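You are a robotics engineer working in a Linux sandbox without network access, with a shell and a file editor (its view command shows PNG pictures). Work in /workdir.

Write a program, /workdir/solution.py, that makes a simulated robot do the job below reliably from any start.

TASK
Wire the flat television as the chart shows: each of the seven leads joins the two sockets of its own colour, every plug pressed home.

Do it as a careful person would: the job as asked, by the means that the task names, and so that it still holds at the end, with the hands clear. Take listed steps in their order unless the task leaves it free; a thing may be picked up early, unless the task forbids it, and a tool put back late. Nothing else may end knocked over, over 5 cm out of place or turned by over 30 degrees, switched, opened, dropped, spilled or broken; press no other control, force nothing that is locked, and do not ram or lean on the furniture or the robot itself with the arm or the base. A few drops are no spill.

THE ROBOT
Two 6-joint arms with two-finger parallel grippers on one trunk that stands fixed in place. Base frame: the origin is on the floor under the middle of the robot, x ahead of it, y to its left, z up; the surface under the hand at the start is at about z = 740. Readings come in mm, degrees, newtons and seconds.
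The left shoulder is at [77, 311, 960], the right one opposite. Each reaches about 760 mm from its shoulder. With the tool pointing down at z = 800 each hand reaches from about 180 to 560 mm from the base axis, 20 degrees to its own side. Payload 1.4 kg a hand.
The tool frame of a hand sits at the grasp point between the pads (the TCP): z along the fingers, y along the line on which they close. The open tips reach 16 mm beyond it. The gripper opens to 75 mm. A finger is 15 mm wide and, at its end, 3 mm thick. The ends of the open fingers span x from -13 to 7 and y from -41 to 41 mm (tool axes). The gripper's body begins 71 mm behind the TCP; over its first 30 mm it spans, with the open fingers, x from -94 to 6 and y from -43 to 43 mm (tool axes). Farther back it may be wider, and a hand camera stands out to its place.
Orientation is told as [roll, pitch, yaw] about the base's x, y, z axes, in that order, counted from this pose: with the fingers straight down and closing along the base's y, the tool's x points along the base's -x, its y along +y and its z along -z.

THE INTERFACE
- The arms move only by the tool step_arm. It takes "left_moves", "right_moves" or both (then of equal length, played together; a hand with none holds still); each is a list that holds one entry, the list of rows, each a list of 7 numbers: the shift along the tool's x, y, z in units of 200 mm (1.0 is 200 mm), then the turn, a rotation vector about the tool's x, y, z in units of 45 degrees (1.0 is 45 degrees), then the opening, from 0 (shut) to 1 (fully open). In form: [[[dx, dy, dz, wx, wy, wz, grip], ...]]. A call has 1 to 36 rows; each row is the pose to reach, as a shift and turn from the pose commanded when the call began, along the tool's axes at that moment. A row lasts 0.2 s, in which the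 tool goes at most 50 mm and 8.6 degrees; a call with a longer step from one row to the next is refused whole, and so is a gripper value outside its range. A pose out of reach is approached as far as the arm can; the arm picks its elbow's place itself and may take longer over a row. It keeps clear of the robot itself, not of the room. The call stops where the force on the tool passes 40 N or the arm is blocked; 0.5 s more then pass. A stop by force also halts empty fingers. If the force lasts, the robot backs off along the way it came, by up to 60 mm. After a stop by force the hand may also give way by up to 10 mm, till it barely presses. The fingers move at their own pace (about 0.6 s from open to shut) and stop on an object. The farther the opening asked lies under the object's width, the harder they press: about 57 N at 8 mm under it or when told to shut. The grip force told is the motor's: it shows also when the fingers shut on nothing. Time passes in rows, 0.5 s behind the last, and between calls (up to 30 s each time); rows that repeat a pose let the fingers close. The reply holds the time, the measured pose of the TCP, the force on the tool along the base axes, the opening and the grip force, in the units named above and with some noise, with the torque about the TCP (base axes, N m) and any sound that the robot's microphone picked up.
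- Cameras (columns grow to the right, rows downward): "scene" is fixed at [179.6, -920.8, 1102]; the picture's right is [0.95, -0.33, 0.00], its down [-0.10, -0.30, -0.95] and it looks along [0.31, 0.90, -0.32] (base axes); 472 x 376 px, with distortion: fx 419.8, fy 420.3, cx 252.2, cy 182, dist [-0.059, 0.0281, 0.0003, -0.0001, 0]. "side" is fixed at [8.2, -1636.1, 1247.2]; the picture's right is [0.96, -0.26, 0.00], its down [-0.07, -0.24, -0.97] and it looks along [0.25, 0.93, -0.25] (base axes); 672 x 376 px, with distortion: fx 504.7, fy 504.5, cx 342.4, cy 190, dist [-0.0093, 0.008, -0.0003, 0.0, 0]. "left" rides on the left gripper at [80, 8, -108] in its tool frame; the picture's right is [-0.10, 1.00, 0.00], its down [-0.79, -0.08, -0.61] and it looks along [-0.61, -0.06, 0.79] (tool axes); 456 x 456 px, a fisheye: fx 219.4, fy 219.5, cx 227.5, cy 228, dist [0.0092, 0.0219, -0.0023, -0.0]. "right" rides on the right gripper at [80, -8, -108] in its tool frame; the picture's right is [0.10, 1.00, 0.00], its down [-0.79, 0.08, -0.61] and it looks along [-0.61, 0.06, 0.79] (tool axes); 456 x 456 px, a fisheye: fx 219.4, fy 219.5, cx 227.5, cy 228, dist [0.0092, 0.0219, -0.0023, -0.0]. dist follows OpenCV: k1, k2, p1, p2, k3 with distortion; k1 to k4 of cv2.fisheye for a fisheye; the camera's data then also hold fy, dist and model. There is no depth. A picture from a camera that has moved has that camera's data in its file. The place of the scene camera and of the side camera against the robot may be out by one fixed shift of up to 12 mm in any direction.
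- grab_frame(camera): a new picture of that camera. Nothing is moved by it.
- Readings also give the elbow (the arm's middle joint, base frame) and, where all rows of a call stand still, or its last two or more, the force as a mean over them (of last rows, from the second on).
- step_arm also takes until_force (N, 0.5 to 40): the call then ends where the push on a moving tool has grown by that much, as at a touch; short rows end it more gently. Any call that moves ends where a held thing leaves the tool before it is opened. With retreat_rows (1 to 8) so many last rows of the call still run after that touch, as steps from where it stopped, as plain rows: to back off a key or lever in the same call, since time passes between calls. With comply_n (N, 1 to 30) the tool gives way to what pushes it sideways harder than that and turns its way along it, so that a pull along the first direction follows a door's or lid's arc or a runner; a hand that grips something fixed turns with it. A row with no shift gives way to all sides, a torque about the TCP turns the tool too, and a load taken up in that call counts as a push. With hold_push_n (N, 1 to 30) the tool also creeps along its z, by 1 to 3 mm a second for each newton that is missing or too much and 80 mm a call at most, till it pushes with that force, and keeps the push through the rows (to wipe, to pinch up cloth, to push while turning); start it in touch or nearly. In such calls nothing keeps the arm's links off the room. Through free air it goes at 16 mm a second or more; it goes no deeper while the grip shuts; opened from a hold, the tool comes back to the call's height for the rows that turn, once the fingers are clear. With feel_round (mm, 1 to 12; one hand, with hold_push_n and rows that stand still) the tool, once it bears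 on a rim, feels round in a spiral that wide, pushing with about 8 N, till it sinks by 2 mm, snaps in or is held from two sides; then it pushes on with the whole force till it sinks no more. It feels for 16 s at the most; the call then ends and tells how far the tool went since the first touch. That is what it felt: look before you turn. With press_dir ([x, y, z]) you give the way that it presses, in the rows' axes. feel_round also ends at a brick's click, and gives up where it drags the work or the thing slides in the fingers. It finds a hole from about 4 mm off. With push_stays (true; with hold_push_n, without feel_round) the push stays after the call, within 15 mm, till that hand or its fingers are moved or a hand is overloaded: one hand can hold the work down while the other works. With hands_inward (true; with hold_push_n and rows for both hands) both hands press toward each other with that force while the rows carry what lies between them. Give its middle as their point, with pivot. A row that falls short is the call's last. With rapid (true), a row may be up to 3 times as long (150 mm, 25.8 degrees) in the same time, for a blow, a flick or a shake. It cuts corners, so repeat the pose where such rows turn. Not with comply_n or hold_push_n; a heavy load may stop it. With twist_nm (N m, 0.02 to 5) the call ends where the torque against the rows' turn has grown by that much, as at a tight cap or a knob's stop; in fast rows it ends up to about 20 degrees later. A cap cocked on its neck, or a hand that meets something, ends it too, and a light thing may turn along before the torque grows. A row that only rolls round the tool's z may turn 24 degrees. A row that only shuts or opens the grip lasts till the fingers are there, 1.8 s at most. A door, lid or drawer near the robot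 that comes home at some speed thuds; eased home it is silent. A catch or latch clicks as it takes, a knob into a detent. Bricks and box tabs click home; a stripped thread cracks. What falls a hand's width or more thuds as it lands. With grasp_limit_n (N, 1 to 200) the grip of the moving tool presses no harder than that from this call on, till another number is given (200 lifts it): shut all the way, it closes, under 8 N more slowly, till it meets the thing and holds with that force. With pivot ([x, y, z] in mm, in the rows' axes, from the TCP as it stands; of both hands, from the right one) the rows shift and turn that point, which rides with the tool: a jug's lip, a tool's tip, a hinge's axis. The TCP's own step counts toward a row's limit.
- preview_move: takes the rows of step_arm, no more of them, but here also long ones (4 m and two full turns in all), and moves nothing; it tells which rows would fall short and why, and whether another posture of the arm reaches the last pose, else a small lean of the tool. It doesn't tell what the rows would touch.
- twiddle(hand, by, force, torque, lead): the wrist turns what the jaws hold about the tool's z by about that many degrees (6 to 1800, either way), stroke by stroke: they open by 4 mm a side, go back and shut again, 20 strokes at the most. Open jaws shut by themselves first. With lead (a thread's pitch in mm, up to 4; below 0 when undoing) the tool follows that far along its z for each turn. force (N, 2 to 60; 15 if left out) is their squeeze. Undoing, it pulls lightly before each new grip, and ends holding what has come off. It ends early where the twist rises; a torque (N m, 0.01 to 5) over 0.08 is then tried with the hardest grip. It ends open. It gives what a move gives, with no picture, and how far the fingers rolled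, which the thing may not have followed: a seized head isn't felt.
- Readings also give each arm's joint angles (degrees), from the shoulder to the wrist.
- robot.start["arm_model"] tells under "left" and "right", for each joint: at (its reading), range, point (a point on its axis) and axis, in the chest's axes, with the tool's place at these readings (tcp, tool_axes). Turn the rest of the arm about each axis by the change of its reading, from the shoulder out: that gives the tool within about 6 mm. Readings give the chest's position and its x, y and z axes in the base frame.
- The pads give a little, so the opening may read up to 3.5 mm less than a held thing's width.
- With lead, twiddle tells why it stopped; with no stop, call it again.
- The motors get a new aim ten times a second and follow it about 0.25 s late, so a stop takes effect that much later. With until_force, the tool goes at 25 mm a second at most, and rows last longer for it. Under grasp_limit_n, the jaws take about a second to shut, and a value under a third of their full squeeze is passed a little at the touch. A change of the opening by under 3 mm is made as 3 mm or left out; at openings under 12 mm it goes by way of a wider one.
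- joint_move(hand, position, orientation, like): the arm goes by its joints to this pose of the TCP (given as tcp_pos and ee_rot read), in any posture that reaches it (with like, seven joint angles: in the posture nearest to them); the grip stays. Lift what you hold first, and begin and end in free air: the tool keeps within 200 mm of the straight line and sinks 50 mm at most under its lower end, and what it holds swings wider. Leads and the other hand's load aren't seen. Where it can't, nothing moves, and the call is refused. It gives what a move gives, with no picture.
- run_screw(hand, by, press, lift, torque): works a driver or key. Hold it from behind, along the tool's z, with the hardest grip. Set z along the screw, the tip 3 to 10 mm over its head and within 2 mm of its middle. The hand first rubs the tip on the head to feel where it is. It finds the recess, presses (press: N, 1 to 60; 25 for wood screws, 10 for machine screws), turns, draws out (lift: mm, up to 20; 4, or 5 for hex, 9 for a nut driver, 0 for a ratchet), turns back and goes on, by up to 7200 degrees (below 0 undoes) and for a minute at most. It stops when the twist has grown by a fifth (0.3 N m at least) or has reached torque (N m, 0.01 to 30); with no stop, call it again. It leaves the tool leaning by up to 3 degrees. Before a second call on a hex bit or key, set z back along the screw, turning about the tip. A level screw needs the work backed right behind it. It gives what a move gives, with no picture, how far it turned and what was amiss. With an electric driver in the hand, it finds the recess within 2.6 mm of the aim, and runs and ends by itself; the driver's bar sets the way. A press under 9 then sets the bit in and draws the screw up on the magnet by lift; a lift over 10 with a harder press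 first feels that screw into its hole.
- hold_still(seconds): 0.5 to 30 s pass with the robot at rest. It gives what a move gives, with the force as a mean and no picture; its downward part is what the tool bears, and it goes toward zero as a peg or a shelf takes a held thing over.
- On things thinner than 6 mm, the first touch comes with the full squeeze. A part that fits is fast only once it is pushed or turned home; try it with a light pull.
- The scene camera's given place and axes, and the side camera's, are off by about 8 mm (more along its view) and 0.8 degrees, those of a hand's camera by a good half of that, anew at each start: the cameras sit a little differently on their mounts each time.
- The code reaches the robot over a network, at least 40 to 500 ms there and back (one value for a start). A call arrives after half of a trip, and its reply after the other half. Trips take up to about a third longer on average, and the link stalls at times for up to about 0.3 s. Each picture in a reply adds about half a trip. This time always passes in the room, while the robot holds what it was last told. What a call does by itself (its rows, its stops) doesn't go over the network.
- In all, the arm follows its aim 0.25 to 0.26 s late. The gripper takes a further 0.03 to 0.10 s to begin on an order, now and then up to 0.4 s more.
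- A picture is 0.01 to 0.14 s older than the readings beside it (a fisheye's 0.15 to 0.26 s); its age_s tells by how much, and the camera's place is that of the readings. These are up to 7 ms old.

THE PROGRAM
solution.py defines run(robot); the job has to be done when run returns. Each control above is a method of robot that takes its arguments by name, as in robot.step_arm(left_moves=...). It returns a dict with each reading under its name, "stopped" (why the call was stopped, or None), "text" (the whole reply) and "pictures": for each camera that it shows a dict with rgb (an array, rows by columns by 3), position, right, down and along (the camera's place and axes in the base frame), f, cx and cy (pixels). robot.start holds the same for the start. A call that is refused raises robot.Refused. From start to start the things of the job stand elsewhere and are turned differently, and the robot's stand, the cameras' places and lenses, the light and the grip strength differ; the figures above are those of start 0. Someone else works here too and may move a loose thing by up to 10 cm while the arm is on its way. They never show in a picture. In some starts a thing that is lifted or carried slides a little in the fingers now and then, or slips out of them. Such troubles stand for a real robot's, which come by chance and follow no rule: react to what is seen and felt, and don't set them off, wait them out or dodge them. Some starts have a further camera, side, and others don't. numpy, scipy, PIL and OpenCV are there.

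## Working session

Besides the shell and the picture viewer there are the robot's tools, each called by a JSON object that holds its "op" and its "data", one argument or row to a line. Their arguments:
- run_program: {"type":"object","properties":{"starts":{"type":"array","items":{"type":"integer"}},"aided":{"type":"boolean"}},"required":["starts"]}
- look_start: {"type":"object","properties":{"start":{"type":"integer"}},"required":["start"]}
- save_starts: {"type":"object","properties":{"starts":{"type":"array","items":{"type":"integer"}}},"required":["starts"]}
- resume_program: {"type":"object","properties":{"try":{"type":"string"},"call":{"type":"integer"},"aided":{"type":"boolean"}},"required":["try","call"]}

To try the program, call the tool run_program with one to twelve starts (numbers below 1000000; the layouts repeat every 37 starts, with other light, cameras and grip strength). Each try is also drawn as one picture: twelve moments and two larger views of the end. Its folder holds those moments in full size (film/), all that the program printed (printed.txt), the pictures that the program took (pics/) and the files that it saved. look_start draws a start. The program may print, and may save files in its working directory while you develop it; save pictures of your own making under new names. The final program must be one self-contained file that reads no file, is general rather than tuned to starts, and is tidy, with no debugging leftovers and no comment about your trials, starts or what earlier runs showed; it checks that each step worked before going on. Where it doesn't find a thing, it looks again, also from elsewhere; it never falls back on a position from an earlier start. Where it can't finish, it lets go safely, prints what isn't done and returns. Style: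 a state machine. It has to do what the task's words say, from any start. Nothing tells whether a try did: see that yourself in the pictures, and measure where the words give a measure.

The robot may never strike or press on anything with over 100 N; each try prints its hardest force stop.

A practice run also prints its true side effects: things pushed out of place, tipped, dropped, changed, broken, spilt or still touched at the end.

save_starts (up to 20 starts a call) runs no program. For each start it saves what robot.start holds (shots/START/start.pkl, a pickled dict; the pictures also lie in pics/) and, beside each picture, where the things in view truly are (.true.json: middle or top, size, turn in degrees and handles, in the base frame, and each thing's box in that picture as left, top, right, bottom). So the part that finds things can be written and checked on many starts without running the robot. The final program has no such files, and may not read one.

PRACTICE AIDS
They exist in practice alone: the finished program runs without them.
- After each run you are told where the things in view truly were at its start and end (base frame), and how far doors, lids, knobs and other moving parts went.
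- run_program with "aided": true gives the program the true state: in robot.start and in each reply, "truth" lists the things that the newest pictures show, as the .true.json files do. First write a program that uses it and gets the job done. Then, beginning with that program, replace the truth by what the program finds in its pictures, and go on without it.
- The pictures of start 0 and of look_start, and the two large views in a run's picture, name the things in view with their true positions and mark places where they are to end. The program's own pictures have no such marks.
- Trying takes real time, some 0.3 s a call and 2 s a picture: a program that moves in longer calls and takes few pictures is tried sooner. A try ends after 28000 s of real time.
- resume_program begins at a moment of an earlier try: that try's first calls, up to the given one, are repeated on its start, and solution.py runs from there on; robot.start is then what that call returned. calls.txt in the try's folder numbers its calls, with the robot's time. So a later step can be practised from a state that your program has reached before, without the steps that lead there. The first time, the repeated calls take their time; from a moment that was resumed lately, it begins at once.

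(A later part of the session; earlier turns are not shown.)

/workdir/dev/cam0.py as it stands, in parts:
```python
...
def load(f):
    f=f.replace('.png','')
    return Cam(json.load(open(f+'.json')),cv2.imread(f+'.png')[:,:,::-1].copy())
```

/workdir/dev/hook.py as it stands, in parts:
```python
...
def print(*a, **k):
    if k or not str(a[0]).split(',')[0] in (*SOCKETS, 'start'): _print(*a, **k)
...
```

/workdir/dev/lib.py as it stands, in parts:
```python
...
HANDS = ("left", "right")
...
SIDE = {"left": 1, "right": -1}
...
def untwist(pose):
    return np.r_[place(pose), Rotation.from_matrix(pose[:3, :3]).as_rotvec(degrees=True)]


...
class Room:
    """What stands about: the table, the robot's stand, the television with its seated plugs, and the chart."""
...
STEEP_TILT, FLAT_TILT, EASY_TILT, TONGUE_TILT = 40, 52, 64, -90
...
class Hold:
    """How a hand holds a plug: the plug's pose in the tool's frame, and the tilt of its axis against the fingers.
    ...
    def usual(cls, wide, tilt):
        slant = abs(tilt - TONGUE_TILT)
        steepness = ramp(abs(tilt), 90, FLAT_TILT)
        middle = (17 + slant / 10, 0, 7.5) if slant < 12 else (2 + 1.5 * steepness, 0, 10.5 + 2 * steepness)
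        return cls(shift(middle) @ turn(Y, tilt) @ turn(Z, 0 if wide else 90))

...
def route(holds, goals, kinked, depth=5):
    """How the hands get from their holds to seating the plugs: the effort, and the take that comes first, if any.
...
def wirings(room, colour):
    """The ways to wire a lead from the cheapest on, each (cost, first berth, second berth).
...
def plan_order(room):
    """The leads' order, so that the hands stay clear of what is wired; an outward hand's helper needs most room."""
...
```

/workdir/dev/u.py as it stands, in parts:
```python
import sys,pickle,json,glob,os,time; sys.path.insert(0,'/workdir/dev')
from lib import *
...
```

View /workdir/v/a.png

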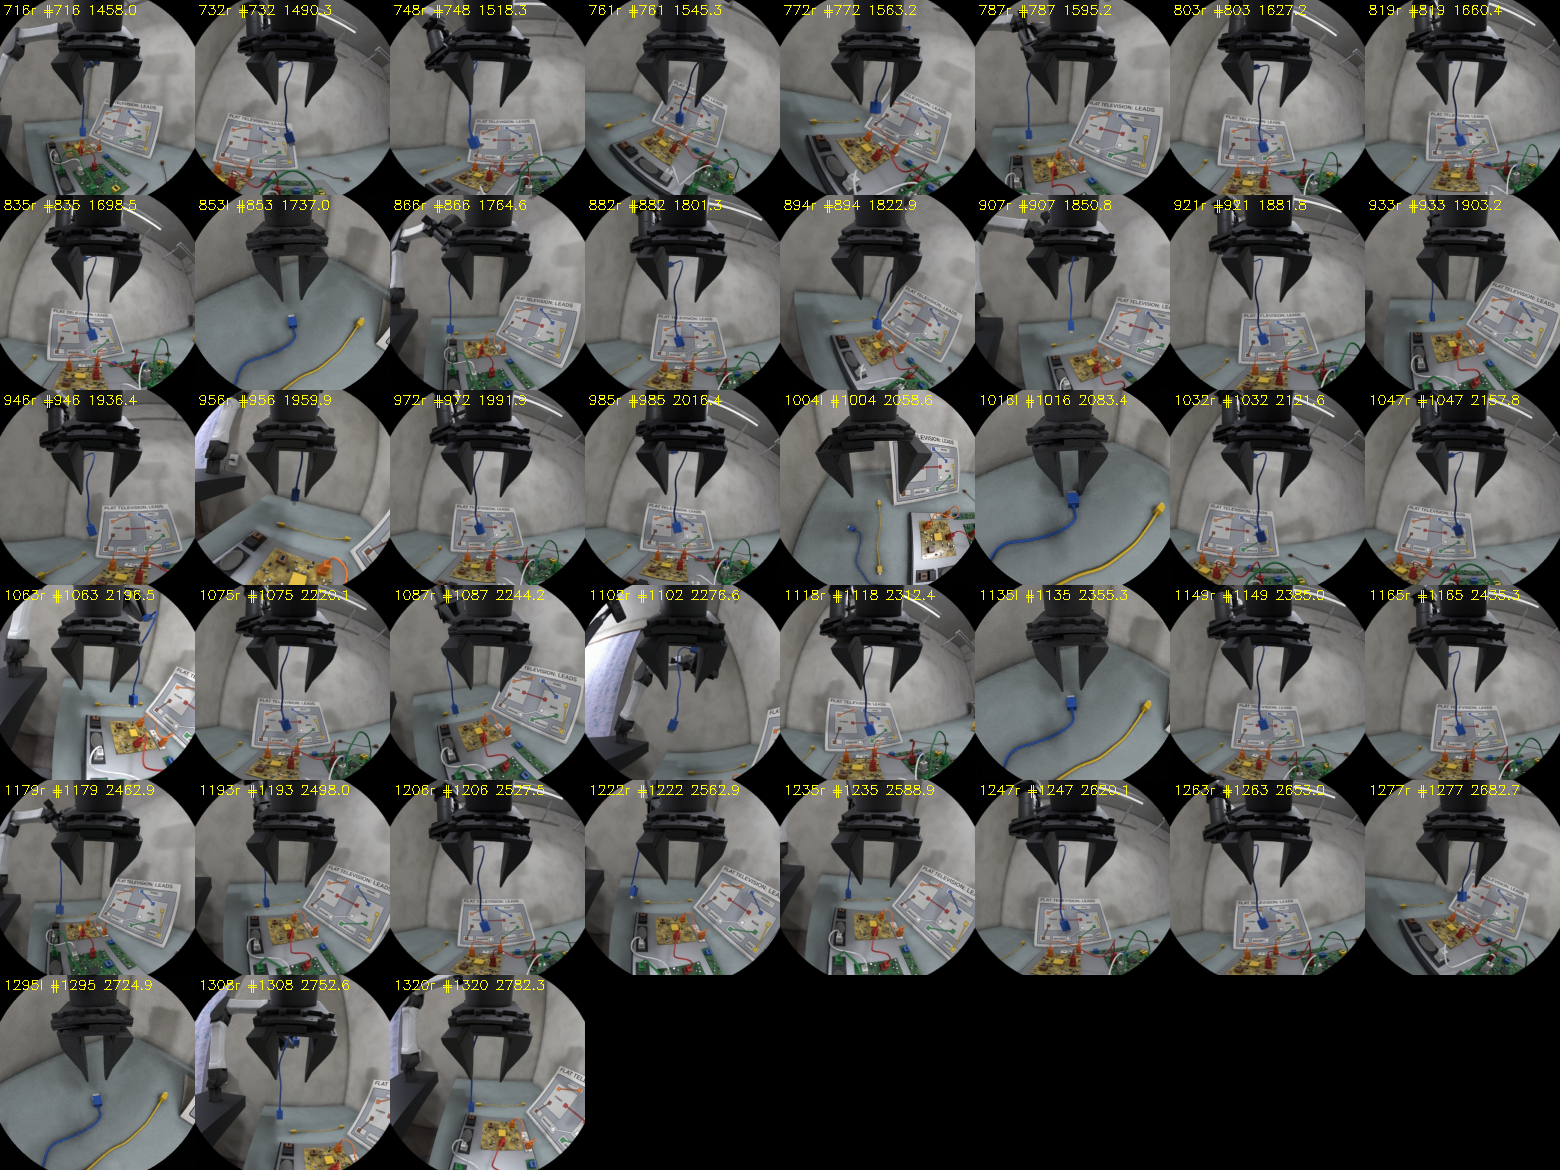

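```bash
cd /workdir && cat dev/u.py | head -30; cat > /tmp/t9.py <<'EOF'
import sys; sys.path.insert(0,'/workdir/dev')
from u import *
import lib
T=pickle.load(open('/tmp/tvs.pkl','rb'))
room=Room(); room.tv=T[0]; print(untwist(T[0]), plan_order(room))
for c in ('green','orange','white','red'): room.seated|={(c,0),(c,1)}
W=wirings(room,'blue')
def nm(h): return None if h is None else (round(h.tilt),'wn'[not h.wide])
for cost,a,b in W[:14]: print(round(cost,2),a.name,nm(a.hold),b.name,nm(b.hold))
def walk(holds,goals,k):
    out=[]
    for i in range(10):
        if not goals: break
        e,t=route(holds,goals,k,5 if len(goals)==2 else 2)
        if t is None:
            h=goals[0][0]; holds=tuple(None if x==h else o for x,o in zip(HANDS,holds)); out.append('seat '+h[0]); goals=goals[1:]
        else:
            h,hold,kept=t; other=holds[1-HANDS.index(h)] if kept else None
            holds=(hold,other)[::SIDE[h]]; out.append(f"{h[0]}{'H' if kept else 'P'}{nm(hold)}")
    return out
for k in (False,True):
  for hand in HANDS:
    for wide in (False,True):
      for tilt in (87,-70):
        holds=(Hold.usual(wide,tilt),None)[::SIDE[hand]]
        best=min(((cost+route(holds,tuple((x.hand,x.hold) for x in (a,b)),k)[0],a,b) for cost,a,b in W[:40]),key=lambda z:z[0])
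        print(k,hand,nm(holds[0] or holds[1]),round(best[0]-W[0][0],2),best[1].name[::2],best[2].name[::2],walk(holds,tuple((x.hand,x.hold) for x in best[1:]),k))
print(EASY_TILT,FLAT_TILT,STEEP_TILT,TONGUE_TILT)
EOF
python /tmp/t9.py
```

```text
import sys,pickle,json,glob,os,time; sys.path.insert(0,'/workdir/dev')
from lib import *
np.set_printoptions(precision=2,suppress=True,linewidth=220)
def tool_of(r,h): return frame(Rotation.from_euler('xyz',r[h+'_ee_rot'],degrees=True).as_matrix(),r[h+'_tcp_pos'])@DOWN
def cam_of(p):
    u,_,v=np.linalg.svd(np.array([p['right'],p['down'],p['along']],float).T); return frame(u@v,p['position'])
def start(s): return pickle.load(open(f'/workdir/shots/{s}/start.pkl','rb'))
def nominal(h):
    s=SIDE[h]; u,_,v=np.linalg.svd(np.array([[-.0975*s,.995,0],[-.787,-.077*s,-.612],[-.609,-.06*s,.791]]).T); return frame(u@v,[80,8*s,-108])
def crop(v,c,r,sc,pts=(),gain=150):
    M=np.array([[sc,0,-(c[0]-r)*sc],[0,sc,-(c[1]-r)*sc]],float); im=cv2.warpAffine(v.rgb,M,(int(2*r*sc),)*2,flags=cv2.INTER_CUBIC)
    im=np.clip(im*gain,0,255).astype(np.uint8)[:,:,::-1].copy()
    for uv,col in pts:
        for p in np.atleast_2d(uv)@M[:,:2].T+M[:,2]: cv2.circle(im,(int(p[0]*16),int(p[1]*16)),14,col,-1,cv2.LINE_AA,4)
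    return im
def label(im,t):
    for i,l in enumerate(str(t).split('\n')):
        cv2.putText(im,l,(3,13+14*i),0,.45,(0,0,0),3); cv2.putText(im,l,(3,13+14*i),0,.45,(255,255,255),1)
    return im
def sheet(ims,n,f='/workdir/v/a.png'):
    h=max(i.shape[0] for i in ims); w=max(i.shape[1] for i in ims)
    ims=[cv2.copyMakeBorder(i,0,h-i.shape[0],0,w-i.shape[1],cv2.BORDER_CONSTANT) for i in ims]
    ims+=[ims[0]*0]*(-len(ims)%n); cv2.imwrite(f,np.vstack([np.hstack(ims[i:i+n]) for i in range(0,len(ims),n)]))
def loadpic(f):
    f=f.replace('.png',''); d=json.load(open(f+'.json')); d['rgb']=cv2.imread(f+'.png')[:,:,::-1].copy(); return d
def table_colour(p,tool,h):
    v=View(p,tool,nominal(h),75,np.ones(3)); px=v.rgb[v.free[...,0]>0]; r=px[:,0]/(px[:,1]+1); b=px[:,2]/(px[:,1]+1)
    px=px[(r>.85)&(r<1.1)&(b>.83)&(b<1.08)]; px=px[px[:,1]>np.percentile(px[:,1],60)]; return np.median(px,0)/TABLE_TINT
_m={}
def startview(s,h):
[425.11  -8.01 779.5    0.     0.    -9.7 ] ['green', 'orange', 'white', 'red', 'blue', 'yellow', 'brown']
0.15 ('right', ('blue', 1), 90, False) (52, 'n') ('right', ('blue', 0), 90, False) (52, 'n')
0.56 ('right', ('blue', 0), 90, False) (52, 'n') ('right', ('blue', 1), 90, False) (52, 'n')
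0.65 ('right', ('blue', 1), 90, False) (52, 'n') ('right', ('blue', 0), 90, True) (40, 'n')
1.45 ('right', ('blue', 1), 90, False) (52, 'n') ('right', ('blue', 0), 0, True) (40, 'w')
1.46 ('right', ('blue', 1), 90, False) (52, 'n') ('left', ('blue', 0), 0, False) (52, 'w')
1.64 ('right', ('blue', 1), 90, False) (52, 'n') ('right', ('blue', 0), 0, False) (52, 'w')
1.87 ('left', ('blue', 0), 0, False) (52, 'w') ('right', ('blue', 1), 90, False) (52, 'n')
2.06 ('right', ('blue', 0), 0, False) (52, 'w') ('right', ('blue', 1), 90, False) (52, 'n')
3.38 ('right', ('blue', 0), 90, False) (52, 'n') ('right', ('blue', 1), 0, True) (40, 'w')
3.5 ('left', ('blue', 1), 0, False) (52, 'w') ('right', ('blue', 0), 90, False) (52, 'n')
3.65 ('right', ('blue', 1), 0, False) (52, 'w') ('right', ('blue', 0), 90, False) (52, 'n')
3.8 ('right', ('blue', 0), 90, False) (52, 'n') ('left', ('blue', 1), 0, False) (52, 'w')
3.95 ('right', ('blue', 0), 90, False) (52, 'n') ('right', ('blue', 1), 0, False) (52, 'w')
4.15 ('right', ('blue', 1), 0, False) (52, 'w') ('right', ('blue', 0), 90, True) (40, 'n')
False left (87, 'n') 1.35 ('right', 90) ('right', 90) ["rH(64, 'n')", "lP(-90, 'w')", "rH(52, 'n')", 'seat r', "rP(52, 'n')", 'seat r']
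False left (-70, 'n') 1.35 ('right', 90) ('right', 90) ["rH(64, 'n')", "lP(-90, 'w')", "rH(52, 'n')", 'seat r', "rP(52, 'n')", 'seat r']
False left (87, 'w') 1.35 ('right', 90) ('right', 90) ["rH(64, 'n')", "lP(-90, 'w')", "rH(52, 'n')", 'seat r', "rP(52, 'n')", 'seat r']
False left (-70, 'w') 1.35 ('right', 90) ('right', 90) ["rH(64, 'n')", "lP(-90, 'w')", "rH(52, 'n')", 'seat r', "rP(52, 'n')", 'seat r']
False right (87, 'n') 0.85 ('right', 90) ('right', 90) ["lP(-90, 'w')", "rH(52, 'n')", 'seat r', "rP(52, 'n')", 'seat r']
False right (-70, 'n') 1.85 ('right', 90) ('right', 90) ["lH(64, 'n')", "rH(64, 'n')", "lP(-90, 'w')", "rH(52, 'n')", 'seat r', "rP(52, 'n')", 'seat r']
False right (87, 'w') 0.85 ('right', 90) ('right', 90) ["lP(-90, 'w')", "rH(52, 'n')", 'seat r', "rP(52, 'n')", 'seat r']
False right (-70, 'w') 1.85 ('right', 90) ('right', 90) ["lH(64, 'n')", "rH(64, 'n')", "lP(-90, 'w')", "rH(52, 'n')", 'seat r', "rP(52, 'n')", 'seat r']
True left (87, 'n') 2.55 ('right', 90) ('right', 90) ["rH(64, 'n')", "lP(-90, 'w')", "rH(52, 'n')", 'seat r', "rP(52, 'n')", 'seat r']
True left (-70, 'n') 2.55 ('right', 90) ('right', 90) ["rH(64, 'n')", "lP(-90, 'w')", "rH(52, 'n')", 'seat r', "rP(52, 'n')", 'seat r']
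True left (87, 'w') 2.55 ('right', 90) ('right', 90) ["rH(64, 'n')", "lP(-90, 'w')", "rH(52, 'n')", 'seat r', "rP(52, 'n')", 'seat r']
True left (-70, 'w') 2.55 ('right', 90) ('right', 90) ["rH(64, 'n')", "lP(-90, 'w')", "rH(52, 'n')", 'seat r', "rP(52, 'n')", 'seat r']
True right (87, 'n') 1.75 ('right', 90) ('right', 90) ["lP(-90, 'w')", "rH(52, 'n')", 'seat r', "rP(52, 'n')", 'seat r']
True right (-70, 'n') 3.35 ('right', 90) ('right', 90) ["lH(64, 'n')", "rH(64, 'n')", "lP(-90, 'w')", "rH(52, 'n')", 'seat r', "rP(52, 'n')", 'seat r']
True right (87, 'w') 1.75 ('right', 90) ('right', 90) ["lP(-90, 'w')", "rH(52, 'n')", 'seat r', "rP(52, 'n')", 'seat r']
True right (-70, 'w') 3.35 ('right', 90) ('right', 90) ["lH(64, 'n')", "rH(64, 'n')", "lP(-90, 'w')", "rH(52, 'n')", 'seat r', "rP(52, 'n')", 'seat r']
64 52 40 -90
```

```bash
cd /workdir && cmp solution.py runs/049_start77/solution.py && echo identical && head -22 solution.py && tail -4 solution.py && grep -c "All seven" runs/049_start*/printed.txt
```

```text
identical
"""Wire the flat television: seven leads, each between the two sockets of its colour.

A hand picks a lead up by one plug.  The hands then take plugs from each other, hanging or held, till one of them
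has a grip with which it reaches the socket.  It sets the plug's tongue into the slot by sight and touch, and presses
till the plug snaps home.  Everything is found with the hands' cameras.  The class Job is the state machine:

    survey -> decide -> fetch | take_hanging | take_over | seat -> release | unplug | lay_down -> decide ...
    decide -> inspect -> decide | finish;  any Setback -> recover -> decide | lay_down | give_up

Lengths are in mm, angles in degrees, forces in N; poses are 4x4 matrices.
"""
from collections import Counter
from contextlib import suppress
from functools import cache, cached_property, partial
from itertools import product

import cv2
import numpy as np
from scipy import ndimage
from scipy.optimize import least_squares
from scipy.spatial.transform import Rotation



def run(robot):
    Job(robot).run()
runs/049_start64/printed.txt:1
runs/049_start65/printed.txt:1
runs/049_start66/printed.txt:1
runs/049_start67/printed.txt:1
runs/049_start68/printed.txt:1
runs/049_start69/printed.txt:1
runs/049_start70/printed.txt:1
runs/049_start71/printed.txt:1
runs/049_start73/printed.txt:1
runs/049_start74/printed.txt:0
runs/049_start75/printed.txt:1
runs/049_start77/printed.txt:1
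```

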